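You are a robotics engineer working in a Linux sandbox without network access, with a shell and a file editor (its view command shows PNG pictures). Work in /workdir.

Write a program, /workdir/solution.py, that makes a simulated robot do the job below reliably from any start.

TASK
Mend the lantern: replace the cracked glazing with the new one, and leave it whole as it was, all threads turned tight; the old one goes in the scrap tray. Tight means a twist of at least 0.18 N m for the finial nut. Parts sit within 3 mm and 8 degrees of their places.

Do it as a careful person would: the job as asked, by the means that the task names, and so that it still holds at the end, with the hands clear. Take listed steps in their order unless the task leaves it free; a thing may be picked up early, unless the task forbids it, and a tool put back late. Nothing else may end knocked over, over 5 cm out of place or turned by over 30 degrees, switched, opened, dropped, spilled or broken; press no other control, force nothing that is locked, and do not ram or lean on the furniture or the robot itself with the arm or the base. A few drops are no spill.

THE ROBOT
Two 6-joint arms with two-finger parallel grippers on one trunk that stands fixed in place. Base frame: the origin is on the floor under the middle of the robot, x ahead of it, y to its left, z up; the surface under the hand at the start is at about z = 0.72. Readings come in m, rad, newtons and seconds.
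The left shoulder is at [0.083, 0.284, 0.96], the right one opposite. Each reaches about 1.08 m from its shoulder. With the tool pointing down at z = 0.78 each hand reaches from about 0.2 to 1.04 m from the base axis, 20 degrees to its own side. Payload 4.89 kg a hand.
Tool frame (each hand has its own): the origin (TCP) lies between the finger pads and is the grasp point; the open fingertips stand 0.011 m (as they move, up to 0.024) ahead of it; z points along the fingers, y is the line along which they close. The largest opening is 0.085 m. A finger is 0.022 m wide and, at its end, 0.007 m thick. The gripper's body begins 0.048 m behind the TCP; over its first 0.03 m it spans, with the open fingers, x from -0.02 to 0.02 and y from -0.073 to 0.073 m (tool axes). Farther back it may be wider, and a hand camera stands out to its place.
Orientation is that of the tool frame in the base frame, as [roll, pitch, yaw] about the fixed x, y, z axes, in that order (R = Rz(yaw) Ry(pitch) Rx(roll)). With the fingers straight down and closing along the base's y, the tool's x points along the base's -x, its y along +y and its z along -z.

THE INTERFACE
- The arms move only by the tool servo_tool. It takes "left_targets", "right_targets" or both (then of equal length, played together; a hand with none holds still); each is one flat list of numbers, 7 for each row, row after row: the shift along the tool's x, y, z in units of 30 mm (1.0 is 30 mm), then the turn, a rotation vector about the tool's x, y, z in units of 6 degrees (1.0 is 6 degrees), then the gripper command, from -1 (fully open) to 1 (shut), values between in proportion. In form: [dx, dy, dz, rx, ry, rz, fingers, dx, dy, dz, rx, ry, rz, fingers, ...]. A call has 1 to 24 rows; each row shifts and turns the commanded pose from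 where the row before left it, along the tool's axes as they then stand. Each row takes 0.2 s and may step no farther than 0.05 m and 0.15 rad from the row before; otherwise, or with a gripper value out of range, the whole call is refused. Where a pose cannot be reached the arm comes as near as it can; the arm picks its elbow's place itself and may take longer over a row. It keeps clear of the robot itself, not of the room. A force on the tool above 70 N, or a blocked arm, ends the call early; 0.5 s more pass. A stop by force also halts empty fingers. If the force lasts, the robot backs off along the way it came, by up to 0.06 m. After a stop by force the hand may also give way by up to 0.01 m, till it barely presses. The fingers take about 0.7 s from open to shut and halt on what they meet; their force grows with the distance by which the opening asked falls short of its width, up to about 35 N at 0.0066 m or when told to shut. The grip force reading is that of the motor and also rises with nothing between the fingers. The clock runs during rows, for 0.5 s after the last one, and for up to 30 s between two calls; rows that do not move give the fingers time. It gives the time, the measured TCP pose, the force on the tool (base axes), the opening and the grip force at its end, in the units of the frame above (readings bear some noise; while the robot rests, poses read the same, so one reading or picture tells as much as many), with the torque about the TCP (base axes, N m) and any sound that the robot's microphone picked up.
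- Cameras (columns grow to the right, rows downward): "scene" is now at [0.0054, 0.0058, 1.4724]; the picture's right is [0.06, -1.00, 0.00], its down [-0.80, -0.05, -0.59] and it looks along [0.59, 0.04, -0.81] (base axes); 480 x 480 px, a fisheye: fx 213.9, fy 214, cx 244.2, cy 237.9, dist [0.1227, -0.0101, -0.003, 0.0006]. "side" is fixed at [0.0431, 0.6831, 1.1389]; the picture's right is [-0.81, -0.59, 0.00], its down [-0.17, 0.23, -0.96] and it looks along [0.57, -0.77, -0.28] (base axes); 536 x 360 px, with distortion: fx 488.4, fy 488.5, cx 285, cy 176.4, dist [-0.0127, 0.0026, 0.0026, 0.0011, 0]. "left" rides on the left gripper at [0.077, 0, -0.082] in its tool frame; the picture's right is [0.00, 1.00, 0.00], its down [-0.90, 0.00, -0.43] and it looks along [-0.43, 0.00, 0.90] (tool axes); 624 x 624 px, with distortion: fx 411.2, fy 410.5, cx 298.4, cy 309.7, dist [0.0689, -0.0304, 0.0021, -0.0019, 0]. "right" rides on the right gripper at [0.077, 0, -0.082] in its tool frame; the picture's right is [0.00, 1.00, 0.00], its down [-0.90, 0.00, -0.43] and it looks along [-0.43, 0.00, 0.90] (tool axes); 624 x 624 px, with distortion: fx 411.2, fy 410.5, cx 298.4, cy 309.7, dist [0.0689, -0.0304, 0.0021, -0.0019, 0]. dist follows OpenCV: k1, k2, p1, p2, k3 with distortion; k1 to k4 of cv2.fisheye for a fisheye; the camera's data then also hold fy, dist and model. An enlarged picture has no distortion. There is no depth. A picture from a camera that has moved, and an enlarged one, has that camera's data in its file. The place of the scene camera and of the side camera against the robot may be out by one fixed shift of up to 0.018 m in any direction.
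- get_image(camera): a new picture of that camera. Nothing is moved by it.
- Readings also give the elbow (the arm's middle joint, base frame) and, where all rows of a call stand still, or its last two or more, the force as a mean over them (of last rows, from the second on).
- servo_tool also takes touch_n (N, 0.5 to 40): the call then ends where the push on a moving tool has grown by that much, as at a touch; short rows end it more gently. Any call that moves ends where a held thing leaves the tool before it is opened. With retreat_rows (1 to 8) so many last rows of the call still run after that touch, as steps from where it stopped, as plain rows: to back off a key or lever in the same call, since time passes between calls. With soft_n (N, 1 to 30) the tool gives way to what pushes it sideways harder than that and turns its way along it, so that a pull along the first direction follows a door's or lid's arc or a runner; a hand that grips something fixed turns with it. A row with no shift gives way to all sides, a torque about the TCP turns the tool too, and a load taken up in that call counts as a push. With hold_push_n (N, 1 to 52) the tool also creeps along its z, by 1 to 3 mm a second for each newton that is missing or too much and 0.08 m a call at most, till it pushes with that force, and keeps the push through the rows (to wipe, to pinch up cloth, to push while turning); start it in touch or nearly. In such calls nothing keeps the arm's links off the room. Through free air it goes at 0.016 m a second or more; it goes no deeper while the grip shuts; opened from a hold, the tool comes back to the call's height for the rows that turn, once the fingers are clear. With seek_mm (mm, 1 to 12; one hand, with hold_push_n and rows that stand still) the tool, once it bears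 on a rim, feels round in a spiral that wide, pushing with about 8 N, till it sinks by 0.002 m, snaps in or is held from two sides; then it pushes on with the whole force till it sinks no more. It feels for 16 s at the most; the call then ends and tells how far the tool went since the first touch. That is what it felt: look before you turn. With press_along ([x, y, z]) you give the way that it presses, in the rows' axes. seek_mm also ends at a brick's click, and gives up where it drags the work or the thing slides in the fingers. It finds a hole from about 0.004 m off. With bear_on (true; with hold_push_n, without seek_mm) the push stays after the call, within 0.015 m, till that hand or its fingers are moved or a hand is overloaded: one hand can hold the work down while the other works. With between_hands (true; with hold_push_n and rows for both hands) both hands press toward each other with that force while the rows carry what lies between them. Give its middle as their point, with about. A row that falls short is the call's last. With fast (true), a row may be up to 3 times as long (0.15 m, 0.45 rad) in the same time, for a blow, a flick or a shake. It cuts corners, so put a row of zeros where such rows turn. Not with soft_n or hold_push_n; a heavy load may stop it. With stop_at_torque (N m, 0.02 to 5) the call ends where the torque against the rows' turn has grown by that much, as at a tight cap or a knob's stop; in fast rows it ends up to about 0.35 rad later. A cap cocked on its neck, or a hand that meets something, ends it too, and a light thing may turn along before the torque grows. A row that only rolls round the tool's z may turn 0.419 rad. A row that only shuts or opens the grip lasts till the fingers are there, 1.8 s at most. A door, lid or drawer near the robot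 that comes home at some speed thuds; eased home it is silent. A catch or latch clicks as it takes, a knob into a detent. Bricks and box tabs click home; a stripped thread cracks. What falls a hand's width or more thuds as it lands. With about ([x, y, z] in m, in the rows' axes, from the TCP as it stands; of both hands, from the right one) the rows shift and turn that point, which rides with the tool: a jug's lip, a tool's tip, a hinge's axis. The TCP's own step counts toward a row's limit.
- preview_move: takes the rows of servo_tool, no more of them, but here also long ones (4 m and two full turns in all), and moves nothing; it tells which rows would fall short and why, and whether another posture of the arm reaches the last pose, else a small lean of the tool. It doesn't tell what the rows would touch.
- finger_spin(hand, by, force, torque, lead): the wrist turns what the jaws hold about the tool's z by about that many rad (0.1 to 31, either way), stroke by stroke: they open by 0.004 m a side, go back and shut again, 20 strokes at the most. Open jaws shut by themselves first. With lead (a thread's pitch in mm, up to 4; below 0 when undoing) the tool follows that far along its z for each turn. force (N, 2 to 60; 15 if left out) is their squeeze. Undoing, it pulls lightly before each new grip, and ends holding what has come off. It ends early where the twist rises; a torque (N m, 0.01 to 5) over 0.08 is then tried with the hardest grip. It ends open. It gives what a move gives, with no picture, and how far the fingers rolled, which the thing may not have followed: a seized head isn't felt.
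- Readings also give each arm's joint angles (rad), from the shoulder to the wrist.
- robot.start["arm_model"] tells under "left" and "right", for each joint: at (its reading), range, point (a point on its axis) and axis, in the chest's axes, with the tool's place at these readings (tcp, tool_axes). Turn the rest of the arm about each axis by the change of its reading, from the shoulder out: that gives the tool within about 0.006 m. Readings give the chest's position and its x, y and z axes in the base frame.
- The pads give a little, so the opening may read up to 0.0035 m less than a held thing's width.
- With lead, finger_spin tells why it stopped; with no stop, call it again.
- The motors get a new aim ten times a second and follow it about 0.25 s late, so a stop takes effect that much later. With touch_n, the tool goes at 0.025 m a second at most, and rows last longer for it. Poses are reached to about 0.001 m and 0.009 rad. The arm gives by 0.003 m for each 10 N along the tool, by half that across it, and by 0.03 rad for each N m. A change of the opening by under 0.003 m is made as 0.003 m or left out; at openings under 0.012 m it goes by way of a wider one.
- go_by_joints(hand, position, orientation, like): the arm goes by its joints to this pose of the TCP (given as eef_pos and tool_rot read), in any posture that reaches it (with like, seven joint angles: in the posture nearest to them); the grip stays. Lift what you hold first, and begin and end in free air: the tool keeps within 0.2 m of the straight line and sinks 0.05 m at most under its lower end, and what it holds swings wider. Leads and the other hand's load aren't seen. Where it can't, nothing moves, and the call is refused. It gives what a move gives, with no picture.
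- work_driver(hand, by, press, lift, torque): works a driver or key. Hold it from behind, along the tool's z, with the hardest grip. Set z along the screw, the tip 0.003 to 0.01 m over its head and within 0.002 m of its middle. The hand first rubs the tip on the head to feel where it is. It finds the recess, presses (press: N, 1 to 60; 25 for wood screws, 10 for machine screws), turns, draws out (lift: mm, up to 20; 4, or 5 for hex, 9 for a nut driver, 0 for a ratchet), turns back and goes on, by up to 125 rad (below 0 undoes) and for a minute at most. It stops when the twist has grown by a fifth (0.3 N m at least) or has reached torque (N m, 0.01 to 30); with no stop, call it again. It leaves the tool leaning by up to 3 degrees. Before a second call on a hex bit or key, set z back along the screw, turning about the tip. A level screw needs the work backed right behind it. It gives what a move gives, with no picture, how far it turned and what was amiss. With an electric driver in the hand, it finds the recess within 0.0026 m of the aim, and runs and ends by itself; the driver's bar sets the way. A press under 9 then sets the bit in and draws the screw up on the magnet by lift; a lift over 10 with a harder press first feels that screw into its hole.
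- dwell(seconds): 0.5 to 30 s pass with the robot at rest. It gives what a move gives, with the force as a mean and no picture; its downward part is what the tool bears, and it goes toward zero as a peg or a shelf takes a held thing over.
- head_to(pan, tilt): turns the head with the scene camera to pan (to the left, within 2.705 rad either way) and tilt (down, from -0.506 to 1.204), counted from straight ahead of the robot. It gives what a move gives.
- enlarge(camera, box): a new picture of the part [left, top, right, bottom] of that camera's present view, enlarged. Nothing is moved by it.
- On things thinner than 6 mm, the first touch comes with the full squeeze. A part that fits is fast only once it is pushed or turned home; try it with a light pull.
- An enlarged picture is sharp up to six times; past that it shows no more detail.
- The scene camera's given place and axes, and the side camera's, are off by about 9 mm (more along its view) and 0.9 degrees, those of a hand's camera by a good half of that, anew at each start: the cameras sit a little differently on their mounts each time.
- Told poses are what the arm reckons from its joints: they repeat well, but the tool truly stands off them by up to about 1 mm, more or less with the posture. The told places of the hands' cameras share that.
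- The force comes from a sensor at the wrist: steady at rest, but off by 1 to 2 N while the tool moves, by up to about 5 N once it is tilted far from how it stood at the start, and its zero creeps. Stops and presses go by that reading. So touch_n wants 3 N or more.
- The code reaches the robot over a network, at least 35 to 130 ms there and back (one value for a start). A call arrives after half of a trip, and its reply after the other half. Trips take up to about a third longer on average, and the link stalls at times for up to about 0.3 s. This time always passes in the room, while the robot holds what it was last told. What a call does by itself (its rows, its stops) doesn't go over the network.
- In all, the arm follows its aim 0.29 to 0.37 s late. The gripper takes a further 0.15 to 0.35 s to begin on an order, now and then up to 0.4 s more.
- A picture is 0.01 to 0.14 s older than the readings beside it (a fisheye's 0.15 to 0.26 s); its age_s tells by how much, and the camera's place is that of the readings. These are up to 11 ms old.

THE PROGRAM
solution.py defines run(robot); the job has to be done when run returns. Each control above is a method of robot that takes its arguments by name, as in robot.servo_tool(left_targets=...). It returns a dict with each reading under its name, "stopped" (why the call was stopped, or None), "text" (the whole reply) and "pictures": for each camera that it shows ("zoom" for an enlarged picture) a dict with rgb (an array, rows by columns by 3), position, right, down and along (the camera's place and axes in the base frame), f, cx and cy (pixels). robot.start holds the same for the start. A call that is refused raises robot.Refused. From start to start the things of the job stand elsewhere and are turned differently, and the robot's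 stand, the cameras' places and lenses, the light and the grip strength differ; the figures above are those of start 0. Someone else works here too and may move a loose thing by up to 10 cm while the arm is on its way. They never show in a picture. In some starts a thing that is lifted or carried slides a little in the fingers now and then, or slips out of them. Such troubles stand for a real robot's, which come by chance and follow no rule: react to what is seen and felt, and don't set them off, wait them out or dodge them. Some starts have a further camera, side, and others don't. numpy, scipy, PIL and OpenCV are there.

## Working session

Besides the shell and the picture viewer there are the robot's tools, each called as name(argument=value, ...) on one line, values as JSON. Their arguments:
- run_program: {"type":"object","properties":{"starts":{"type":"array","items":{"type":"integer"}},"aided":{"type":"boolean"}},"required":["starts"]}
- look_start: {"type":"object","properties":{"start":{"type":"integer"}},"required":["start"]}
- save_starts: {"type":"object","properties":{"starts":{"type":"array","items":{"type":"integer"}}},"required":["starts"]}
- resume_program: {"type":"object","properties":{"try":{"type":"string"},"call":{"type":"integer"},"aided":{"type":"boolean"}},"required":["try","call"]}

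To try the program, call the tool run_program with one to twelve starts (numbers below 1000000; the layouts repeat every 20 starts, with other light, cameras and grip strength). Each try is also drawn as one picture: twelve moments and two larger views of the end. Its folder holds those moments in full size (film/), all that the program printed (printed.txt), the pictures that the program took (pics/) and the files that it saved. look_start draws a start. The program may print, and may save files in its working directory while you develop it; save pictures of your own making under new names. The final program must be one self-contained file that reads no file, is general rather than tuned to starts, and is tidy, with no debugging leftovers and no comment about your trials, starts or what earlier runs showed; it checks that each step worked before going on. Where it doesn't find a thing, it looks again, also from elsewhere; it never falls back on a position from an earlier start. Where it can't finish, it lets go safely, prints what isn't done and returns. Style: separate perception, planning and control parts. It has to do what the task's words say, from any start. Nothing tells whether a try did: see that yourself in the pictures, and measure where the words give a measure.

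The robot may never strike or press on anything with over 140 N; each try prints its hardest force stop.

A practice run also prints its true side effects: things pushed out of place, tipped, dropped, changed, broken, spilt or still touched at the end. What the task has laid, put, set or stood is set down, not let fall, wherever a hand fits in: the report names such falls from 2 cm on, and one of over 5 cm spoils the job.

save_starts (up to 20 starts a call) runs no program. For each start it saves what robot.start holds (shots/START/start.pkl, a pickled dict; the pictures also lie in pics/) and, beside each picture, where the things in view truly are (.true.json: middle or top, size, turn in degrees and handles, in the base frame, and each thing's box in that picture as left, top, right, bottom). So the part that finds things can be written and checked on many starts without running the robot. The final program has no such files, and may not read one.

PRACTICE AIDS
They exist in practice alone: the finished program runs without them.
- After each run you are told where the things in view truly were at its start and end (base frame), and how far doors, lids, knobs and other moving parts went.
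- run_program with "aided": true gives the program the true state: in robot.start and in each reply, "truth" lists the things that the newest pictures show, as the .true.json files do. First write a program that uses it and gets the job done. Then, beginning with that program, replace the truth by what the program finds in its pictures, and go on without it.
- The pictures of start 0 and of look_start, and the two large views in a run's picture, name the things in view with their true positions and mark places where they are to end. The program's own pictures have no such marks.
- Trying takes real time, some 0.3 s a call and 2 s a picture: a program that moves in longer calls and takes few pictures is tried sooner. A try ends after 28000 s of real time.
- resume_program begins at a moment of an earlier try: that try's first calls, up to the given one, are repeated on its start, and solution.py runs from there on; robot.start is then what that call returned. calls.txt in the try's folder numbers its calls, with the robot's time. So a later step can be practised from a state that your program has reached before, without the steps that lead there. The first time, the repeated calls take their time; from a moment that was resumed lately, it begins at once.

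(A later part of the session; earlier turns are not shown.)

```bash
cd /workdir && cat src/2_perception.py
```

```text
# ==================================================================================================
# Perception: colours tell where to look, edges tell how a thing stands
# ==================================================================================================

Matches = namedtuple("Matches", "points normals pixels weights")
GOOD_FIT, SURE_FIT = 0.55, 0.75

# How far a fit may stray from its first guess: three shifts and three turns along the base axes.
STANDING = (0.005, 0.005, 0.003, 0.002, 0.002, 0.05)
LOOSE = (0.005, 0.005, 0.005, 0.05, 0.05, 0.1)


class Fit(namedtuple("Fit", "pose quality")):
    """A pose with the share of the shape's outline that lies on edges of the picture."""

    def pose_if_good(self):
        return self.pose if self.quality > GOOD_FIT else None


class View:
    """A picture without distortion, with its camera and, for a hand camera, the hand in it."""

    def __init__(self, picture, mount_error=Pose(), tool=None, opening=0.0):
        self.rgb, self.focal = picture["rgb"], picture["f"]
        self.centre = np.array([picture["cx"], picture["cy"]])
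        self.size = np.array(self.rgb.shape[1::-1])
        axes = np.array([picture["right"], picture["down"], picture["along"]]).T
        self.told = Pose(picture["position"], Rotation.from_matrix(axes).as_matrix())
        self.camera = self.told @ mount_error
        self.tones = cv2.GaussianBlur(np.log(self.rgb.astype(np.float32) + 25), (0, 0), 0.8)
        self.hand = np.zeros((0, 4, 3))
        if tool is not None:
            quads = tool(np.concatenate([CUBE.quads * half + middle
                                         for middle, half in gripper_boxes(opening)]))
            toward = np.einsum("ij,ij->i", normals_of(quads), self.camera.p - quads[:, 0]) > 0
            self.hand = quads[toward]

    def project(self, points, camera=None):
        camera = camera or self.camera
        local = (points - camera.p) @ camera.R
        return self.centre + self.focal * local[..., :2] / np.maximum(local[..., 2:], 1e-3)

    def on_level(self, pixels, height):
        """Where the rays of these pixels meet a level plane."""
        flat = (np.atleast_2d(pixels) - self.centre) / self.focal
        rays = np.column_stack([flat, np.ones(len(flat))]) @ self.camera.R.T
        return self.camera.p + rays * (height - self.camera.p[2]) / np.minimum(rays[:, 2:], -0.05)

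    def colour(self, name):
        """The mask of a colour, judged against the greys of the picture."""
        tones = np.log(cv2.GaussianBlur(self.rgb.astype(np.float32), (0, 0), 1.2) + 10)
        warm, yellow = tones[..., 0] - tones[..., 1], tones[..., 1] - tones[..., 2]
        bright = tones[..., 1] > np.percentile(tones[..., 1], 60)
        grey = bright & (np.hypot(warm, yellow) < 0.4) & (warm + yellow > -0.1)
        if grey.any():
            warm, yellow = warm - np.median(warm[grey]), yellow - np.median(yellow[grey])
        masks = {"blue": warm + yellow < -0.25,
                 "brass": (yellow > 0.42) & (warm < 0.62 * yellow),
                 "red": (warm > 0.6) & (yellow < 0.4 * warm)}
        return masks[name].astype(np.uint8)

    def brass_of(self, placed):
        """The mask of the pixels that the brass of these (shape, pose) pairs takes up."""
        mask = np.zeros(self.rgb.shape[:2], np.uint8)
        for shape, pose in placed:
            quads = shape.quads[abs(shape.quads[..., :2]).max((1, 2)) < BRASS_RADIUS]
            for quad in np.clip(self.project(pose(quads)), -9999, 9999):
                cv2.fillConvexPoly(mask, np.round(quad).astype(np.int32), 1)
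        return cv2.dilate(mask, np.ones((7, 7), np.uint8))

    def hidden(self, points, quads):
        """Which points lie behind one of these faces."""
        quads, rays = quads - self.camera.p, points - self.camera.p
        walls = np.cross(quads, np.roll(quads, -1, 1))
        within = (rays @ walls.reshape(-1, 3).T <= 1e-15).reshape(len(rays), len(quads), 4).all(2)
        normals = normals_of(quads)
        behind = np.einsum("ij,ij->i", normals, quads[:, 0]) - rays @ normals.T > 2e-4
        return (within & behind).any(1)

    def outline(self, shape, pose, others, spacing=7):
        """Points on the edges of a shape that show, and the edges' normals in the picture."""
        front = shape.facing(pose.inverse()(self.camera.p))
        one, other = front[shape.edges[:, 2]], front[shape.edges[:, 3]]
        edges = shape.edges[(one != other) | (one & other & (shape.edges[:, 4] > 0))]
        ends = self.project(pose(shape.vertices))
        lengths = shape.lengths(ends, edges)
        points, edge = shape.along(edges, np.minimum(lengths / spacing, 60))
        runs = (ends[edges[edge, 1]] - ends[edges[edge, 0]]) / lengths[edge, None]
        points = pose(points)
        pixels = self.project(points)
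        shown = ((pixels > 4) & (pixels < self.size - 5)).all(1)
        screens = [where(what.quads[what.facing(where.inverse()(self.camera.p))])
                   for what, where in [(shape, pose), *others]]
        shown[shown] = ~self.hidden(points[shown], np.concatenate([self.hand, *screens]))
        return points[shown], runs[shown, ::-1] * [1, -1]

    def match(self, points, normals, reach):
        """For each outline point the likeliest edge of the picture within so many pixels."""
        pixels, steps = self.project(points), np.arange(-reach - 2, reach + 3)
        across = steps[None, :, None, None] * normals[:, None, None]
        along = np.array([-2.5, 0, 2.5])[:, None] * (normals[:, ::-1] * [1, -1])[:, None, None]
        grid = (pixels[:, None, None] + across + along).reshape(len(points), -1, 2)
        samples = cv2.remap(self.tones, grid.astype(np.float32), None, cv2.INTER_LINEAR,
                            borderMode=cv2.BORDER_REPLICATE)
        profiles = samples.reshape(len(points), len(steps), 3, 3).mean(2)
        slope = np.linalg.norm(profiles[:, 2:] - profiles[:, :-2], axis=2)
        before, here, after, steps = slope[:, :-2], slope[:, 1:-1], slope[:, 2:], steps[2:-2]
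        merit = ((here >= before) & (here > after)) * here / (here + 0.15)
        best = np.arange(len(points)), (merit * np.exp(-(steps / reach) ** 2)).argmax(1)
        bend = np.minimum(before[best] - 2 * here[best] + after[best], -1e-6)
        offsets = steps[best[1]] + np.clip(0.5 * (before[best] - after[best]) / bend, -0.5, 0.5)
        weights = (merit[best] > 0) * np.clip((here[best] - 0.03) / 0.12, 0, 1)
        return Matches(points, normals, pixels + offsets[:, None] * normals, weights)

    def edge_field(self, blur):
        """The edges' strength and (doubled) direction, blurred, and the field's pixel size."""
        cell = max(1, int(blur / 1.5))
        tones = cv2.resize(self.tones, None, fx=1 / cell, fy=1 / cell, interpolation=cv2.INTER_AREA)
        dx, dy = (cv2.Sobel(tones, cv2.CV_32F, *order, scale=0.25) for order in ((1, 0), (0, 1)))
        xx, yy, xy = (dx * dx).sum(2), (dy * dy).sum(2), (dx * dy).sum(2)
        field = np.dstack([xx - yy, 2 * xy]) / (xx + yy + 0.04)[..., None]
        return cv2.GaussianBlur(field, (0, 0), 0.6 * blur / cell), cell


def search(view, shape, guesses, span, step, others):
    """The guessed poses, each at its best shift within the span, the likeliest first."""
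    blur = 0.7 * step * view.focal / np.linalg.norm(guesses[0].p - view.camera.p)
    field, cell = view.edge_field(max(blur, 1.0))
    ranges = [step * np.arange(-round(limit / step), round(limit / step) + 1) for limit in span]
    shifts = np.stack(np.meshgrid(*ranges), -1).reshape(-1, 3)
    ranking = []
    for guess in guesses:
        points, normals = view.outline(shape, guess, others, spacing=10)
        if len(points) < 8:
            continue
        points, normals = points[::len(points) // 120 + 1], normals[::len(points) // 120 + 1]
        doubled = np.column_stack([normals[:, 0] ** 2 - normals[:, 1] ** 2, 2 * normals.prod(1)])
        pixels = (view.project(points + shifts[:, None]) + 0.5) / cell - 0.5
        found = cv2.remap(field, pixels.astype(np.float32), None, cv2.INTER_LINEAR)
        scores = found.reshape(len(shifts), -1) @ doubled.ravel() / len(points)
        ranking.append((scores.max(), guess.shifted(shifts[scores.argmax()])))
    return [pose for _, pose in sorted(ranking, key=lambda entry: -entry[0])]


def refine(view, shape, pose, slack, others):
    """Pull a pose onto the picture's edges."""
    stiffness, moved = np.array(slack) ** -2.0, np.zeros(6)
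    for reach in (10, 7, 5, 3, 2, 2):
        points, normals = view.outline(shape, pose, others)
        if len(points) < 15:
            return Fit(pose, 0.0)
        matches, pixels = view.match(points, normals, reach), view.project(points)
        errors = ((matches.pixels - pixels) * normals).sum(1)
        motions = [unit[:3] + np.cross(unit[3:], points - pose.p) for unit in np.eye(6)]
        slopes = np.column_stack([((view.project(points + 1e-5 * motion) - pixels) * normals).sum(1)
                                  for motion in motions]) * 1e5
        change = np.zeros(6)
        for _ in range(6):
            trust = matches.weights / (1 + ((errors - slopes @ change) / (0.3 * reach)) ** 2) ** 2 / 4
            change = np.linalg.solve(slopes.T @ (slopes * trust[:, None]) + np.diag(stiffness),
                                     slopes.T @ (trust * errors) - stiffness * moved)
        pose, moved = pose.nudged(change), moved + change
    return Fit(pose, np.mean(matches.weights * (abs(errors - slopes @ change) < 1.2)))


def best_fit(fits):
    return max(fits, key=lambda fit: fit.quality, default=Fit(None, 0.0))


def fit_shape(view, shape, guesses, span, step, slack, others=(), keep=3):
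    """The best fit of a shape near any of the guessed poses; others may hide parts of it."""
    ranking = search(view, shape, guesses, span, step, others)
    return best_fit(refine(view, shape, pose, slack, others) for pose in ranking[:keep])


def calibrate(views, shape, guess):
    """The error of a hand camera's told mount and a shape's pose, from views of that shape."""
    evidence = []
    for view in views:
        fit = fit_shape(view, shape, [guess], (0.016,) * 3, 0.002, (0.005,) * 3 + (0.02,) * 3)
        if fit.quality > GOOD_FIT:
            matches = view.match(*view.outline(shape, fit.pose, ()), 2)
            evidence.append((view, fit.pose.inverse()(matches.points), matches))
    if len(evidence) < len(views) - 1:
        raise Trouble("the lantern did not show well enough to calibrate the camera")

    def errors(changes):
        mount_error, pose = Pose().nudged(changes[:6]), guess.nudged(changes[6:])
        misses = [((view.project(pose(points), view.told @ mount_error) - matches.pixels)
                   * matches.normals).sum(1) * matches.weights for view, points, matches in evidence]
        return np.concatenate([*misses, tipping(pose.axis)[:2] / 0.001])

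    changes = least_squares(errors, np.zeros(12), loss="soft_l1", f_scale=0.5, x_scale=0.01).x
    if np.median(abs(errors(changes))) > 1.0:
        raise Trouble("the views of the lantern do not agree")
    return Pose().nudged(changes[:6]), guess.nudged(changes[6:]).levelled()


def blobs(mask, gap):
    """The outlines of a mask's patches, the largest first; gaps of so many pixels are closed."""
    closed = cv2.morphologyEx(mask, cv2.MORPH_CLOSE, np.ones((gap, gap), np.uint8))
    outlines, _ = cv2.findContours(closed, cv2.RETR_EXTERNAL, cv2.CHAIN_APPROX_SIMPLE)
    return sorted((cv2.convexHull(line) for line in outlines), key=cv2.contourArea, reverse=True)


def rectangle(view, hull, height):
    """The level rectangle that an outline shows, as its pose and half its size."""
    rim = view.on_level(hull[:, 0], height)[:, :2].astype(np.float32)
    corners = cv2.boxPoints(cv2.minAreaRect(rim)).astype(float)
    ahead, aside = sorted(np.diff(corners[:3], axis=0), key=lambda side: abs(side[1]))
    yaw = wrap(np.arctan2(ahead[1], ahead[0]), np.pi)
    return Pose([*corners.mean(0), height], turn(yaw * Z)), np.linalg.norm([ahead, aside], axis=1) / 2


def find_mat(view, height):
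    """The blue mat that the work lies on, as its pose and half its size, or None."""
    work = view.colour("brass") | view.colour("red")
    for hull in blobs(view.colour("blue"), 5)[:4]:
        inside = cv2.fillConvexPoly(np.zeros_like(work), hull, 1)
        whole = (hull > 0).all() and (hull < view.size - 1).all()
        if whole and inside.sum() > 0.01 * inside.size and work[inside > 0].mean() > 0.01:
            return rectangle(view, hull, height)
    return None


def find_tray(view, floor, known):
    """The pose of the red tray, or None. Brass is left out because it mirrors the red."""
    for hull in blobs(view.colour("red") & (1 - view.brass_of(known)), 5)[:2]:
        pose, half = rectangle(view, hull, floor + TRAY_SHAPE.depth())
        if abs(2 * half - TRAY_WIDTH).max() < 0.02:
            return pose
    return None


def find_brass(view, height, known):
    """Places at a height that show brass for which no known thing accounts."""
    hulls = blobs(view.colour("brass") & (1 - view.brass_of(known)), 9)
    return [view.on_level((hull.min(0) + hull.max(0)) / 2, height)[0]
            for hull in hulls if cv2.contourArea(hull) > 25]


def follow(view, thing, shape, pose, others):
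    """Fit a thing that should still be about where it was."""
    if thing is FOOT:
        guesses, slack = [pose.levelled().spun(angle) for angle in (-0.06, 0, 0.06)], STANDING
    else:
        guesses, slack = [pose.spun(angle) for angle in (-0.17, 0, 0.17)], LOOSE
    return fit_shape(view, shape, guesses, (0.012, 0.012, 0.006), 0.002, slack, others)


def attitudes(thing, leans, step):
    """Orientations of a thing with its axis at these leans, about a step apart."""
    for lean in leans:
        ways = max(1, round(2 * np.pi * np.sin(lean) / step))
        spins = max(1, round(thing.period / step))
        for way, spin in itertools.product(range(ways), range(spins)):
            hinge = turn(2 * np.pi * way / ways * Z) @ X
            yield turn(lean * hinge) @ turn(thing.period * spin / spins * Z)


def recognise(view, thing, shape, place, others):
    """Fit a thing that stands upright within a few centimetres of a place."""
    guesses = [Pose(place, R) for R in attitudes(thing, [0], 0.13)]
    span = (0.045, 0.045, 0.012) if thing is FOOT else (0.03, 0.03, 0.009)
    rough = search(view, shape, guesses, span, 0.003, others)[:3]
    return best_fit(follow(view, thing, shape, pose, others) for pose in rough)


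def recognise_tipped(view, thing, guesses, span, others):
    """Fit a thing that may lean or lie, from rough guesses at its orientation."""
    jogs = [np.r_[0, 0, 0, jog] for jog in itertools.product((-0.09, 0, 0.09), repeat=3)]
    return best_fit(fit_shape(view, thing.shape, [pose.nudged(jog) for jog in jogs], (0.006,) * 3,
                              0.0015, LOOSE, others, keep=2)
                    for pose in search(view, thing.shape, guesses, span, 0.003, others)[:8])


def recognise_fallen(view, thing, spot, floor, others):
    """Fit a part that rests in any way on about this floor, near the ray to a spot."""
    leans = np.radians(np.arange(0, 91 if thing.shape is GLAZING_SHAPE else 181, 15))
    guesses = [Pose(view.on_level(view.project(spot), floor + thing.shape.depth(R))[0], R)
               for R in attitudes(thing, leans, 0.26)]
    return recognise_tipped(view, thing, guesses, (0.021, 0.021, 0.006), others)


def recognise_perched(view, thing, seat, others):
    """Fit a part that is on the lantern, on its seat or askew above it."""
    guesses = [Pose(seat.p + 0.018 * Z, R) for R in attitudes(thing, np.radians([0, 15, 30]), 0.26)]
    return recognise_tipped(view, thing, guesses, (0.012, 0.012, 0.021), others)


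class HandCamera:
    """The camera on one arm. Until it is calibrated its mount is taken as told."""

    def __init__(self, robot, arm):
        self.robot, self.arm = robot, arm
        self.mount_error, self.calibrated = Pose(), False
        self.whole = View(robot.get_image(camera=arm.side)["pictures"][arm.side])
        self.mount = arm.tool.inverse() @ self.whole.told

    def look(self, at=None, radius=0.0):
        """A view of all that the camera sees, or enlarged round a point."""
        box = np.r_[0, 0, self.whole.size]
        if at is not None:
            camera = self.arm.tool @ self.mount @ self.mount_error
            half = self.whole.focal * radius / max(camera.inverse()(at)[2], 0.05)
            half = np.clip(half, self.whole.size.min() / 12, self.whole.size.min() / 2)
            middle = np.clip(self.whole.project(at, camera), half, self.whole.size - half)
            box = np.r_[middle - half, middle + half]
        reply = self.robot.enlarge(camera=self.arm.side, box=[int(edge) for edge in box])
        return View(reply["pictures"]["zoom"], self.mount_error, self.arm.tool, self.arm.opening)

    def measure_hold(self, thing, expected):
        """The pose of a held thing in the tool frame, or None. It may have slid or pivoted."""
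        tool = self.arm.tool
        view = self.look(tool(expected.p), thing.shape.radius + 0.018)
        for pivots, slide in (((0,), 0.008), (np.arange(-0.6, 0.61, 0.1), 0.018)):
            guesses = [tool @ Pose(expected.p, turn(pivot * Y) @ expected.R).spun(spin)
                       for pivot in pivots for spin in (0, thing.period / 2)]
            fit = fit_shape(view, thing.shape, guesses, (slide, slide, slide), slide / 8, LOOSE)
            if fit.quality > GOOD_FIT:
                return tool.inverse() @ fit.pose
        return None


def scene_view(robot, pan, tilt):
    """The middle of the scene camera's view with the head turned so."""
    robot.head_to(pan=pan, tilt=tilt)
    robot.dwell(seconds=0.5)
    return View(robot.enlarge(camera="scene", box=[125, 120, 365, 360])["pictures"]["zoom"])
```

```bash
cd /workdir && cat src/3_planning.py src/4_control.py
```

```text
# ==================================================================================================
# Planning: what stands where, and which places and grips are clear
# ==================================================================================================

class Bench:
    """The mat, the things whose poses are known, and the parts that sit on the foot."""

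    def __init__(self, mat, mat_half):
        self.mat, self.mat_half = mat, mat_half
        self.poses, self.lost = {}, {}
        self.stack = (OLD_GLAZING, ROOF, NUT)

    @property
    def floor(self):
        return self.mat.p[2]

    @property
    def travel_height(self):
        """The TCP height at which a held part passes over the lantern."""
        return self.floor + 0.225

    def shape_of(self, thing):
        return lantern_shape(self.stack) if thing is FOOT else thing.shape

    def seat_of(self, thing):
        return self.poses[FOOT] @ Pose(thing.seat * Z)

    def pose_of(self, thing):
        if thing in self.stack:
            return self.seat_of(thing) if FOOT in self.poses else None
        return self.poses.get(thing)

    def forget(self, thing):
        self.poses.pop(thing, None)
        self.stack = tuple(part for part in self.stack if part is not thing)

    def placed(self, but=None):
        """The (shape, pose) pairs of the known things, save one."""
        stack = tuple(part for part in self.stack if part is not but)
        return [(lantern_shape(stack) if thing is FOOT else thing.shape, pose)
                for thing, pose in self.poses.items() if thing is not but]

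    def over_lantern(self, point):
        return np.linalg.norm((point - self.poses[FOOT].p)[:2]) < 0.025

    def in_tray(self, point):
        local = self.poses[TRAY].inverse()(point)
        return abs(local[:2]).max() < 0.04 and local[2] < 0.03

    def misfit(self, thing, pose):
        """By what distance and what angle a part is off its seat."""
        off = self.seat_of(thing).inverse() @ pose
        return np.linalg.norm(off.p), max(off.lean, abs(wrap(off.yaw, thing.period)))

    def may_hold(self, thing, point):
        """Whether a thing is to be sought here: not on the leaflet, nor the new glazing in scrap."""
        ahead, aside, _ = self.mat.inverse()(point)
        if thing is NEW_GLAZING and OLD_GLAZING not in self.stack and self.in_tray(point):
            return False
        return -0.45 < ahead < self.mat_half[0] + 0.04 and abs(aside) < self.mat_half[1] + 0.3

    def floor_at(self, points):
        on_mat = (abs(self.mat.inverse()(points)[..., :2]) < self.mat_half).all(-1)
        return self.floor - MAT_THICKNESS * ~on_mat

    def obstacles(self, but=None):
        """Points on the known things and on the leaflet that leans back behind the mat."""
        leaflet = [(self.mat_half[0] + 0.008 + 0.36 * z, y, z)
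                   for z in np.arange(0, 0.27, 0.015) for y in np.arange(-0.3, 0.31, 0.015)]
        return np.concatenate([self.mat(leaflet)]
                              + [pose(shape.points) for shape, pose in self.placed(but)])

    def viewpoints(self, near):
        """Hand poses for a wide look, beginning over a point and going round it."""
        yield hand_pose([near[0] - 0.04, near[1], self.floor + 0.34])
        for ahead, aside, yaw in ((-0.06, 0, 0), (-0.03, 0.15, -0.9), (-0.03, -0.15, 0.9),
                                  (-0.25, 0, 0)):
            yield hand_pose(self.mat([ahead, aside, 0.37]), yaw)


def alike(thing, pose):
    """All the poses in which a thing looks as it does in this one."""
    return [pose.spun(k * thing.period) for k in range(thing.folds)]


def nearest_alike(thing, pose, model):
    """The one of them that is turned most like the model."""
    return max(alike(thing, pose), key=lambda other: np.trace(other.R.T @ model.R))


def usual_hold(thing):
    """The pose of a thing in the tool frame when it is taken from above."""
    return Pose(thing.hold * Z, FINGERS_DOWN)


def heading(tool):
    """The hand's turn about the vertical; at zero its camera is on the robot's side."""
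    return Pose(R=tool.R @ FINGERS_DOWN).yaw


def clearance(tool, opening, obstacles):
    """How far the hand stays from the nearest obstacle point; below zero it meets one."""
    boxes = hand_boxes(opening)
    return (abs(tool.inverse()(obstacles)[:, None] - boxes[:, 0]) - boxes[:, 1]).max(2).min()


def roomiest(bench, thing, pose, hold, opening):
    """The poses alike to this one that leave the hand room, the best first."""
    obstacles, ranking = bench.obstacles(but=thing), []
    for option in alike(thing, pose):
        tool = option @ hold.inverse()
        room = clearance(tool, opening, obstacles)
        if room > -0.002:
            ranking.append((min(room, 0.012) - 0.003 * abs(heading(tool)), option))
    return [option for _, option in sorted(ranking, key=lambda entry: -entry[0])]


def free_place(bench, thing, arm_base):
    """An upright pose for a thing on a clear piece of the mat, rather near the arm's base."""
    axes = [np.arange(-half, half, 0.01) for half in bench.mat_half]
    local = np.stack(np.meshgrid(*axes, [thing.shape.depth()]), -1).reshape(-1, 3)
    places = bench.mat(local)
    things = np.concatenate([pose(shape.points[::3]) for shape, pose in bench.placed(but=thing)])
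    to_things = np.linalg.norm(places[:, None, :2] - things[:, :2], axis=2).min(1)
    to_rim = (bench.mat_half - abs(local[:, :2])).min(1)
    to_arm = np.linalg.norm(places[:, :2] - arm_base[:2], axis=1)
    merit = np.minimum(np.minimum(to_things, to_rim + 0.01), 0.065) - 0.06 * to_arm
    return Pose(places[merit.argmax()], bench.mat.R)


def calibration_poses(lantern):
    """Hand poses that see the lantern from several sides."""
    for yaw in (0, -1.6, 1.6):
        yield hand_pose(lantern + 0.155 * Z, yaw)
    for tilt in (0.35 * X, -0.35 * X, -0.3 * Y):
        yield hand_pose(lantern + 0.175 * turn(tilt) @ Z, 0, tilt)


# ==================================================================================================
# Control: moving an arm, gripping, pressing and turning
# ==================================================================================================

SHUT = 1.0
ROW_SHIFT, ROW_TURN, ROWS_PER_CALL = 0.03, np.radians(6), 24
REST = {"left": hand_pose([0.33, 0.68, 1.1], 0.5), "right": hand_pose([0.42, -0.42, 1.1])}


class Arm:
    """One arm. The rows that it is sent are steps from the commanded pose, so that is kept here."""

    def __init__(self, robot, side):
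        self.robot, self.side, self.reply = robot, side, robot.start
        self.base = np.array(robot.start["arm_model"][side]["point"][0])
        self.aim, self.fingers = self.tool, -1.0
        self.thing, self.hold = None, None

    def reading(self, name):
        return np.array(self.reply[f"{self.side}_{name}"])

    @property
    def tool(self):
        return Pose(self.reading("eef_pos"),
                    Rotation.from_euler("xyz", self.reading("tool_rot")).as_matrix())

    @property
    def opening(self):
        return float(self.reading("width"))

    @property
    def held_pose(self):
        return self.tool @ self.hold

    @property
    def neutral_heading(self):
        """The heading at which the wrist's last joint is in the middle of its range."""
        return self.reading("joint angles")[0] * (1 if self.side == "right" else -1)

    def wrist_angle(self, tool):
        return wrap(heading(tool) - self.neutral_heading)

    def row(self, shift=np.zeros(3), rotation=np.zeros(3)):
        return [*(shift / ROW_SHIFT), *(rotation / ROW_TURN), self.fingers]

    def rows_to(self, goal, step, turn_step=0.14):
        """Rows along a straight line to a pose, turning the way that the wrist has room for."""
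        ends = [np.r_[pose.p, self.neutral_heading + self.wrist_angle(pose), tipping(-pose.axis)]
                for pose in (self.aim, goal)]
        way = ends[1] - ends[0]
        count = max(np.linalg.norm(way[:3]) / step, (abs(way[3]) + np.linalg.norm(way[4:])) / turn_step)
        poses = [hand_pose(at[:3], at[3], at[4:]) for at in np.linspace(*ends, int(count) + 2)]
        steps = [before.inverse() @ after for before, after in zip(poses, poses[1:])]
        return [self.row(one.p, turn_vector(one.R)) for one in steps]

    def targets(self, rows):
        return {f"{self.side}_targets": [float(number) for row in rows for number in row]}

    def reaches(self, goal):
        reply = self.robot.preview_move(**self.targets(self.rows_to(goal, 0.1, 0.5)))
        return "every row is in reach" in reply["text"]

    def play(self, rows, goal=None, **options):
        """Run rows that lead to the goal. Tells whether they were stopped on the way."""
        for first in range(0, len(rows), ROWS_PER_CALL):
            self.reply = self.robot.servo_tool(**self.targets(rows[first:first + ROWS_PER_CALL]),
                                               **options)
            stopped = bool(self.reply["stopped"])
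            if stopped:
                break
        self.aim = self.tool if stopped or goal is None else goal
        if self.thing and self.opening < self.thing.width - 0.004:
            self.reply = self.robot.dwell(seconds=1.5)
            if self.opening < 0.005:
                thing, self.thing = self.thing, None
                raise Dropped(thing)
        return stopped

    def probe(self, goal, step, force):
        """Move toward a pose till a touch of this force. Tells whether there was one."""
        return self.play(self.rows_to(goal, step), goal, touch_n=force)

    def move(self, goal, step=0.04):
        """Move through free air."""
        if self.play(self.rows_to(goal, step) + [self.row()], goal):
            raise Trouble(f"the {self.side} arm was stopped on its way")
        miss = self.tool.inverse() @ goal
        if np.linalg.norm(miss.p) > 0.005 or np.linalg.norm(turn_vector(miss.R)) > 0.05:
            self.aim = self.tool
            raise Trouble(f"the {self.side} arm fell short of its goal")

    def rise(self, height):
        if self.aim.p[2] < height - 0.001:
            self.move(self.aim.at_height(height), 0.02)

    def travel(self, goal, height):
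        """Up to a height that clears everything, across, and down to the goal."""
        self.rise(height)
        over = goal.at_height(max(height, goal.p[2]))
        if not self.reaches(over):
            raise Trouble(f"a place is out of the {self.side} arm's reach")
        self.move(over)
        if goal.p[2] < height:
            self.move(goal, 0.02)

    def aim_for(self, pose):
        """The command that brings the held thing to a pose, allowing for the arm's present lag."""
        return pose @ self.held_pose.inverse() @ self.aim

    def open(self, opening):
        self.thing, self.fingers = None, max(1 - 2 * opening / WIDEST_OPENING, -1.0)
        self.play([self.row()], self.aim)

    def shut(self, width):
        """Shut the fingers. Tells whether they met something of about this width."""
        self.fingers = SHUT
        self.play([self.row()], self.aim)
        return abs(self.opening - width) < 0.003

    def feel_in(self):
        """Press the held part down and feel round for the way in."""
        self.play([self.row()] * 4, hold_push_n=10, seek_mm=4)

    def roll(self, angle, step=0.41, **options):
        """Turn about the tool's axis, clockwise from above for a positive angle."""
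        count = int(np.ceil(abs(angle) / step))
        rows = [self.row(rotation=angle / count * Z)] * count
        return self.play(rows, self.aim.spun(angle), **options)

    def wind_to(self, wrist_angle):
        """Roll till the wrist's last joint is this far from the middle of its range."""
        return self.roll(self.wrist_angle(self.aim) - wrist_angle)

    def rest_reading(self, name, count=1):
        """The mean of a few readings taken at rest."""
        readings = []
        for _ in range(count):
            self.reply = self.robot.dwell(seconds=0.5)
            readings.append(self.reading(name))
        return np.mean(readings, 0)


class NutDriver:
    """Turns the nut in strokes of the wrist; the hand stands round the nut, open, on its axis."""

    STROKE = 10 * NUT.period
    LEAD = THREAD_PITCH * STROKE / (2 * np.pi)
    OPENING = NUT.width + 0.016
    SNUG, TIGHT, ENOUGH = 0.1, 0.3, 0.23

    def __init__(self, arm):
        self.arm = arm

    def grip_for_stroke(self, way):
        """Let go, wind back as far as the flats allow and grip; way is 1 to do up, -1 to undo."""
        arm = self.arm
        arm.open(self.OPENING)
        start = way * self.STROKE / 2
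        arm.wind_to(start + wrap(arm.wrist_angle(arm.aim) - start, NUT.period))
        if not arm.shut(NUT.width):
            raise Trouble("the fingers missed the nut")

    def comes_free(self):
        """Pull lightly. If the thread still holds the nut, go back down."""
        arm, start = self.arm, self.arm.aim
        before = arm.rest_reading("mean force")[2]
        arm.move(start.shifted(0.003 * Z), 0.001)
        if before - arm.rest_reading("mean force")[2] < 3.5:
            return True
        arm.move(start, 0.001)
        return False

    def undo(self, height):
        """Take off the nut, which stands this high over its seat; the hand ends holding it."""
        arm = self.arm
        for _ in range(14):
            self.grip_for_stroke(-1)
            arm.move(arm.aim.shifted(self.LEAD / 2 * Z))
            if arm.roll(-self.STROKE):
                raise Trouble("the hand was stopped while undoing the nut")
            arm.move(arm.aim.shifted(self.LEAD / 2 * Z))
            height += self.LEAD
            if height > THREAD_LENGTH - 0.0005 and self.comes_free():
                return
        raise Trouble("the nut does not come off")

    def run_down(self, height):
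        """Do up the nut, which stands this high over its seat, till it is snug."""
        arm = self.arm
        for _ in range(14):
            self.grip_for_stroke(1)
            arm.move(arm.aim.shifted(-self.LEAD * Z))
            height -= self.LEAD
            if arm.roll(self.STROKE, 0.41 if height > 0.0012 else 0.1, stop_at_torque=self.SNUG):
                return
        raise Trouble("the nut does not take the thread")

    def tighten(self):
        """Turn on in small steps. Gives the greatest twist that the nut stood."""
        arm, twist = self.arm, 0.0
        arm.open(self.OPENING)
        if arm.wrist_angle(arm.aim) < -1.0:
            arm.roll(-4 * NUT.period)
        zero = arm.rest_reading("torque", 4)[2]
        if not arm.shut(NUT.width):
            raise Trouble("the fingers missed the nut")
        for _ in range(30):
            arm.roll(0.05, 0.025)
            if arm.reading("torque")[2] - zero > self.ENOUGH:
                twist = max(twist, arm.rest_reading("torque", 3)[2] - zero)
                if twist > self.TIGHT:
                    break
        arm.open(self.OPENING)
        return twist
```

```bash
cd /workdir && cat src/5_job.py; cat dev/harness.py
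```

```text
# ==================================================================================================
# The job
# ==================================================================================================

TRIES = 6
HEAD_TURNS = ((0, 0.9), (0.35, 0.85), (-0.35, 0.85), (0, 0.65), (0, 1.15))
EASY_REACH = 0.84


class Job:
    def __init__(self, robot):
        self.robot, self.bench = robot, None
        self.arms = [Arm(robot, side) for side in ("right", "left")]
        self.cameras = {arm: HandCamera(robot, arm) for arm in self.arms}
        self.arm, self.nut_twist = self.arms[0], 0.0

    @property
    def camera(self):
        return self.cameras[self.arm]

    def steps(self):
        """What is to be done, in order."""
        return [
            ("find the lantern, the tray and the new glazing", self.survey),
            ("take off the nut", lambda: self.put_aside(NUT)),
            ("take off the roof", lambda: self.put_aside(ROOF)),
            ("put the cracked glazing in the scrap tray", self.scrap),
            ("put on the new glazing", lambda: self.put_on(NEW_GLAZING)),
            ("put on the roof", lambda: self.put_on(ROOF)),
            ("put on the nut and turn it tight", self.fasten),
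            ("check the finished work", self.inspect)]

    def attempt(self, step):
        """Do a step; after a trouble get the hand free and begin the step anew."""
        for tries_left in reversed(range(TRIES)):
            try:
                return step()
            except (Trouble, self.robot.Refused) as trouble:
                self.note(trouble)
                self.free_hand()
                if not tries_left:
                    raise Trouble(trouble) from trouble

    def note(self, trouble):
        print(f"Trouble: {trouble}.")
        if isinstance(trouble, Dropped):
            self.bench.lost[trouble.thing] = self.arm.tool

    # ---- Finding things -------------------------------------------------------------------------

    def survey(self):
        for arm in self.arms:
            arm.travel(REST[arm.side], REST[arm.side].p[2])
        for pan, tilt in HEAD_TURNS:
            mat = find_mat(scene_view(self.robot, pan, tilt), TABLE_HEIGHT + MAT_THICKNESS)
            if mat:
                break
        else:
            raise Trouble("the mat with the work is not to be seen")
        bench = self.bench = Bench(*mat)
        self.find(FOOT)
        self.calibrate()
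        floor = bench.poses[FOOT].p[2] - FOOT.shape.depth()
        self.travel(hand_pose(bench.mat([-0.06, 0, 0.37])))
        bench.mat, bench.mat_half = (find_mat(self.camera.look(), floor)
                                     or (bench.mat.at_height(floor), bench.mat_half))
        self.find(TRAY)
        self.find(NEW_GLAZING)

    def calibrate(self):
        camera, bench = self.camera, self.bench
        lantern, views = bench.poses[FOOT], []
        camera.mount_error = Pose()
        for pose in calibration_poses(lantern.p):
            self.travel(pose)
            views.append(camera.look(lantern.p, 0.1))
        camera.mount_error, bench.poses[FOOT] = calibrate(views, bench.shape_of(FOOT), lantern)
        camera.calibrated = True

    def others(self, thing):
        """What may hide a thing from the camera."""
        held = [(self.arm.thing.shape, self.arm.held_pose)] if self.arm.thing else []
        return self.bench.placed(but=thing) + held

    def see(self, thing, expected):
        """The pose of a thing if it shows near the expected one, else None."""
        shape = self.bench.shape_of(thing)
        view = self.camera.look(expected.p, shape.radius + 0.02)
        if thing is TRAY:
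            return find_tray(view, self.bench.floor, self.others(thing))
        return follow(view, thing, shape, expected, self.others(thing)).pose_if_good()

    def still_there(self, thing):
        """Look at a thing that stands by itself and note how it stands."""
        pose = self.see(thing, self.bench.poses[thing])
        if pose is not None:
            self.bench.poses[thing] = pose
        return pose is not None

    def find(self, thing):
        """Look for a thing from above, from one viewpoint after the other."""
        bench = self.bench
        last = bench.poses.pop(thing, bench.lost.pop(thing, bench.mat))
        for viewpoint in bench.viewpoints(last.p):
            self.arm.rise(bench.travel_height)
            if self.arm.reaches(viewpoint):
                self.travel(viewpoint)
                pose = self.scan(thing)
                if pose is not None:
                    bench.poses[thing] = pose
                    return
        raise Trouble(f"the {thing.name} is not to be found")

    def scan(self, thing):
        """The pose of a thing anywhere in the camera's view, or None."""
        bench, others, shape = self.bench, self.others(thing), self.bench.shape_of(thing)
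        wide = self.camera.look()
        if thing is TRAY:
            return find_tray(wide, bench.floor, others)
        height = bench.floor + shape.depth()
        spots = find_brass(wide, height + (0.04 if thing is FOOT else 0), others)
        spots = [np.r_[spot[:2], height] for spot in spots if bench.may_hold(thing, spot)][:4]
        views = [(self.camera.look(spot, shape.radius + 0.04), spot) for spot in spots]
        fits = [recognise(view, thing, shape, spot, others) for view, spot in views]
        if thing is not FOOT and best_fit(fits).quality < SURE_FIT:
            seat = bench.seat_of(thing)
            view = self.camera.look(seat.p, shape.radius + 0.04)
            fits.append(recognise_perched(view, thing, seat, others))
            fits += [recognise_fallen(view, thing, spot, bench.floor, others) for view, spot in views]
        return best_fit(fits).pose_if_good()

    def hover_over(self, thing, pose_over):
        """Go to the pose that belongs over a standing thing, and follow it if it was moved."""
        for _ in range(TRIES):
            if thing in self.bench.poses:
                self.travel(pose_over())
                if self.still_there(thing):
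                    return
            self.find(thing)
        raise Trouble(f"the {thing.name} is not where it was seen")

    # ---- Handling -------------------------------------------------------------------------------

    def travel(self, goal):
        self.arm.travel(goal, self.bench.travel_height)

    def choose_arm(self, point):
        """Bring the arm that suits a point into use and send the other one to rest."""
        spans = {arm: np.linalg.norm((point - arm.base)[:2]) for arm in self.arms}
        arm = min(self.arms, key=lambda arm: max(spans[arm], EASY_REACH))
        if arm is not self.arm:
            self.travel(REST[self.arm.side])
            self.arm = arm
        if not self.camera.calibrated:
            self.hover_over(FOOT, lambda: hand_pose(self.bench.poses[FOOT].p + 0.155 * Z))
            self.calibrate()

    def plan(self, thing, pose, hold, opening):
        """Of the poses alike to this one, the best that the hand can take a thing from or to."""
        for option in roomiest(self.bench, thing, pose, hold, opening):
            if self.arm.reaches(option @ hold.inverse()):
                return option
        raise Trouble(f"the hand has no room at the {thing.name}")

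    def close_in(self, thing):
        """Bring the open fingers round a thing, looking again on the way. Gives its pose."""
        bench, hold, opening = self.bench, usual_hold(thing), thing.width + 0.024
        standing = FOOT if thing in bench.stack else thing
        for _ in range(TRIES):
            if standing not in bench.poses:
                self.find(standing)
            self.choose_arm(bench.pose_of(thing).p)
            arm = self.arm
            arm.open(opening)
            self.hover_over(standing, lambda: hand_pose(
                [*bench.pose_of(thing).p[:2], bench.travel_height]))
            pose = self.plan(thing, settled(bench.pose_of(thing)), hold, opening)
            self.travel((pose @ hold.inverse()).shifted(0.045 * pose.axis))
            for _ in range(4):
                pose = self.see(thing, pose)
                if pose is None:
                    break
                grip = settled(pose) @ hold.inverse()
                if np.linalg.norm(grip.p - arm.aim.p) < 0.0015:
                    return pose
                if arm.probe(grip, 0.005, 6):
                    break
            self.find(standing)
        raise Trouble(f"the fingers did not get round the {thing.name}")

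    def take(self, thing):
        """Pick a thing up, from the lantern or from wherever it is."""
        pose = self.close_in(thing)
        arm, bench = self.arm, self.bench
        if thing is NUT and bench.over_lantern(pose.p):
            NutDriver(arm).undo(pose.p[2] - bench.seat_of(NUT).p[2])
        elif not arm.shut(thing.width):
            raise Trouble(f"the fingers missed the {thing.name}")
        bench.forget(thing)
        arm.thing, arm.hold = thing, usual_hold(thing)
        if arm.probe(arm.aim.shifted((thing.entry + 0.004) * Z), 0.004, 15):
            raise Trouble(f"the {thing.name} sticks")
        arm.rise(bench.travel_height)
        self.check_hold()

    def check_hold(self):
        """Measure how the held thing sits between the fingers."""
        arm = self.arm
        hold = self.camera.measure_hold(arm.thing, arm.hold)
        if hold is None:
            arm.play([arm.row()], arm.aim)
            raise Trouble(f"the {arm.thing.name} does not show between the fingers")
        arm.hold = hold

    def over(self, pose):
        """The hand pose at travel height from which the held thing can go down to a pose."""
        arm = self.arm
        pose = self.plan(arm.thing, pose, arm.hold, arm.thing.width + 0.014)
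        return (pose @ arm.hold.inverse()).at_height(self.bench.travel_height)

    def lower(self, pose):
        """Lower the held thing toward a pose till it touches. Gives how high over it it stays."""
        arm = self.arm
        pose = nearest_alike(arm.thing, pose, arm.held_pose)
        touched = arm.probe(arm.aim_for(pose.shifted(-0.004 * Z)), 0.003, 5)
        self.check_hold()
        if not touched:
            raise Trouble(f"the {arm.thing.name} found nothing to stand on")
        return arm.held_pose.p[2] - pose.p[2]

    def let_go(self):
        """Open, draw back and make sure that the thing stays where it was put."""
        arm, thing = self.arm, self.arm.thing
        self.bench.poses[thing] = arm.held_pose
        arm.open(thing.width + 0.014)
        arm.move(arm.aim.shifted(-0.045 * arm.aim.axis), 0.015)
        if not self.still_there(thing):
            self.find(thing)

    def set_down(self, pose):
        """Stand the held thing at a pose under the hand."""
        arm = self.arm
        pose = nearest_alike(arm.thing, pose, arm.held_pose)
        arm.move(arm.aim_for(pose.shifted(0.06 * Z)), 0.02)
        self.check_hold()
        if self.lower(pose) > 0.004:
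            raise Trouble(f"something is in the way of the {arm.thing.name}")
        self.let_go()

    def park(self):
        """Stand the held thing on a clear piece of the mat."""
        place = free_place(self.bench, self.arm.thing, self.arm.base)
        self.travel(self.over(place))
        self.set_down(place)

    def seat(self, height):
        """Bring the held part onto the lantern, till it is about this high over its seat."""
        arm, bench, thing = self.arm, self.bench, self.arm.thing
        self.hover_over(FOOT, lambda: self.over(bench.seat_of(thing)))
        for _ in range(4):
            for _ in range(2):
                self.check_hold()
                seat = nearest_alike(thing, bench.seat_of(thing), arm.held_pose)
                arm.move(arm.aim_for(seat.shifted((thing.entry + 0.01) * Z)), 0.012)
                if not self.still_there(FOOT):
                    raise Trouble("the lantern is not under the hand")
            goal = bench.seat_of(thing).shifted(height * Z)
            if self.lower(goal) > 0.0015:
                arm.feel_in()
                self.check_hold()
            if arm.held_pose.p[2] - goal.p[2] < 0.0015:
                return
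            arm.move(arm.aim.shifted(0.008 * Z), 0.004)
        raise Trouble(f"the {thing.name} does not go onto its seat")

    def free_hand(self):
        """Stand whatever is held on the mat, open the fingers and lift the hand clear."""
        arm = self.arm
        for _ in range(3):
            try:
                if arm.thing:
                    arm.rise(self.bench.travel_height)
                    self.park()
                if arm.fingers == SHUT:
                    arm.open(arm.opening + 0.016)
                if self.bench:
                    arm.rise(self.bench.travel_height)
                return
            except (Trouble, self.robot.Refused) as trouble:
                self.note(trouble)

    # ---- The steps ------------------------------------------------------------------------------

    def put_aside(self, thing):
        self.take(thing)
        self.park()

    def scrap(self):
        bench = self.bench
        if OLD_GLAZING not in bench.stack:
            self.find(OLD_GLAZING)
        if not bench.in_tray(bench.pose_of(OLD_GLAZING).p):
            self.take(OLD_GLAZING)
            rise = TRAY_FLOOR + GLAZING_SHAPE.depth() - TRAY_SHAPE.depth()
            self.hover_over(TRAY, lambda: self.over(bench.poses[TRAY].shifted(rise * Z)))
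            self.set_down(bench.poses[TRAY].shifted(rise * Z))
        if not (self.still_there(TRAY) and bench.in_tray(bench.poses[OLD_GLAZING].p)):
            raise Trouble("the cracked glazing is not in the tray")

    def put_on(self, thing):
        bench = self.bench
        self.take(thing)
        self.seat(0.0)
        self.let_go()
        distance, angle = bench.misfit(thing, bench.poses[thing])
        if distance > 0.002 or angle > 0.06:
            raise Trouble(f"the {thing.name} does not sit right")
        bench.forget(thing)
        bench.stack += (thing,)

    def fasten(self):
        bench = self.bench
        if NUT not in bench.poses or not bench.over_lantern(bench.poses[NUT].p):
            self.take(NUT)
            self.seat(THREAD_LENGTH)
            self.let_go()
        height = self.close_in(NUT).p[2] - bench.seat_of(NUT).p[2]
        driver = NutDriver(self.arm)
        driver.run_down(height)
        self.nut_twist = driver.tighten()
        self.arm.move(self.arm.aim.shifted(0.03 * Z), 0.01)
        bench.poses[NUT] = bench.seat_of(NUT)
        if not self.still_there(NUT) or bench.misfit(NUT, bench.poses[NUT])[0] > 0.002:
            raise Trouble("the nut is not down on the roof")
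        if self.nut_twist < driver.ENOUGH:
            raise Trouble("the nut is not tight")
        bench.forget(NUT)
        bench.stack += (NUT,)

    def inspect(self):
        bench = self.bench
        self.hover_over(FOOT, lambda: hand_pose(bench.poses[FOOT].p + 0.17 * Z))
        self.travel(REST[self.arm.side])


def settled(pose):
    """A pose, set upright if it leans by no more than a fit's noise."""
    return pose.levelled() if pose.lean < 0.05 else pose


def run(robot):
    job = Job(robot)
    steps = job.steps()
    for number, (_, step) in enumerate(steps):
        try:
            job.attempt(step)
        except Trouble as trouble:
            print(f"Giving up: {trouble}.")
            print("Not done: " + "; ".join(name for name, _ in steps[number:]) + ".")
            return
    print(f"The lantern is mended; its nut stood a twist of {job.nut_twist:.2f} N m.")


# ---- development harness ----
import pickle as _pickle, contextlib as _ctx, traceback as _tb, time as _time, sys as _sys
_LOG=[]; _S={}
np.set_printoptions(suppress=True,precision=1,linewidth=200)
_NAMES={NUT:'finial nut',ROOF:'lantern roof',OLD_GLAZING:'cracked glazing',NEW_GLAZING:'new glazing',FOOT:'lantern foot',TRAY:'scrap tray'}
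def _where(n=3):
    return '<'.join([f.name for f in _tb.extract_stack() if f.name[0] not in '_<' and f.name not in('call','look','play','run','attempt','wrapper')][::-1][:n])
class _Spy:
    def __init__(s,r): s._r=r; s.start=r.start; s.Refused=r.Refused; s.T={}
    def __getattr__(s,name):
        f=getattr(s._r,name)
        def call(**kw):
            try: r=f(**kw)
            except s.Refused as e: print('   REFUSED',name,_where(),e); raise
            T={x['name']:x for x in r.get('truth',[])}; s.T.update(T); _S['n']=_S.get('n',0)+1
            j=_S.get('job')
            if name=='enlarge':
                pic=dict(r['pictures']['zoom']); pic['rgb']=cv2.imencode('.png',pic['rgb'])[1]; me=j.camera.mount_error; a=j.arm
                _LOG.append(dict(tag=_where(2),side=kw['camera'],pos=a.tool.p,rot=a.tool.R,width=a.opening,pic=pic,truth=T,me=(me.p,me.R)))
            if name=='servo_tool':
                d='left' if 'left_targets' in kw else 'right'; opt={k:v for k,v in kw.items() if 'targets' not in k}
                heard=[x for x in r['text'].split('\n') if 'heard' in x]
                if r['stopped'] or heard or 'seek_mm' in opt or np.linalg.norm(r[d+'_wrist_force'])>5 or 'tighten' in _where(4) or 'roll' in _where(1) and r[d+'_width']<0.03:
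                    print(f"   c{_S['n']} t{r['t']} {_where()} {r[d+'_eef_pos']} F{r[d+'_wrist_force']} T{r[d+'_torque'][2]} w{r[d+'_width']}",(r['stopped'] or '')[:90],heard or '')
            if name=='preview_move' and 'every' not in r['text']: print('   preview',_where(),r['text'][:120])
            return r
        return call
def _err(thing,pose):
    t=_S['spy'].T.get(_NAMES[thing])
    return '' if not t or pose is None else f"err {(pose.p-t['centre'])*1000} tilt {t['tilt']}"
def _fmt(p): return 'None' if p is None else f"{p.p*1000} lean {np.degrees(p.lean):.1f} yaw {np.degrees(p.yaw):.1f}"
def _wrap(o,name,after):
    f=getattr(o,name) if not isinstance(o,dict) else o[name]
    def wrapper(*a,**k):
        t=_time.process_time(); r=f(*a,**k); after(a,r,_time.process_time()-t); return r
    o.__setitem__(name,wrapper) if isinstance(o,dict) else setattr(o,name,wrapper)
_wrap(globals(),'fit_shape',lambda a,r,t:_S.__setitem__('q',r.quality))
_wrap(Job,'see',lambda a,r,t:print(f"p{len(_LOG)-1} c{_S['n']} see {a[1].name} [{_where(2)}] q{_S['q']:.2f} {_fmt(r)} {_err(a[1],r)}"))
_wrap(Job,'scan',lambda a,r,t:print(f"p{len(_LOG)-1} c{_S['n']} scan {a[1].name} q{_S.get('bq',0):.2f} {_fmt(r)} {_err(a[1],r)} cpu {t:.1f}"))
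_wrap(globals(),'best_fit',lambda a,r,t:_S.__setitem__('bq',r.quality))
def _lag(a,r,t):
    w=_where(2)
    if 'seat' in w or 'set_down' in w: print('   lag',w,(a[0].aim.p-a[0].tool.p)*1000,turn_vector(a[0].aim.R@a[0].tool.R.T)*1000)
_wrap(Arm,'move',_lag)
_wrap(HandCamera,'measure_hold',lambda a,r,t:print(f"p{len(_LOG)-1} c{_S['n']} hold {a[1].name} [{_where(3)[11:]}] q{_S['q']:.2f}",None if r is None else f"{r.p*1000} lean {180-np.degrees(r.lean):.1f} at {(a[0].arm.tool@r).p*1000} {_err(a[1],a[0].arm.tool@r)}"))
_wrap(Job,'lower',lambda a,r,t:print(f"lower {a[0].arm.thing.name} [{_where(1)}] off {(a[0].arm.held_pose.p-a[1].p)*1000}"))
_wrap(Job,'calibrate',lambda a,r,t:print('calibrated',a[0].arm.side,a[0].camera.mount_error.p*1000,_fmt(a[0].bench.poses[FOOT]),_err(FOOT,a[0].bench.poses[FOOT])))
_wrap(Job,'__init__',lambda a,r,t:_S.__setitem__('job',a[0]))
_run=run
def run(robot):
    _S['spy']=_Spy(robot)
    try:
        with open('out.txt','w') as f, _ctx.redirect_stdout(f):
            try: globals().get('_experiment',_run)(_S['spy'])
            except Exception: _tb.print_exc(file=f)
    finally: _pickle.dump(_LOG,open('log.pkl','wb'))
    lines=open('out.txt').read().split('\n')
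    print('\n'.join(l[:150] for l in lines[:-3] if l.startswith(('Trouble','Giving','Trace','EXP')))[-900:]); print('\n'.join(l[:150] for l in lines[-3:]))
```

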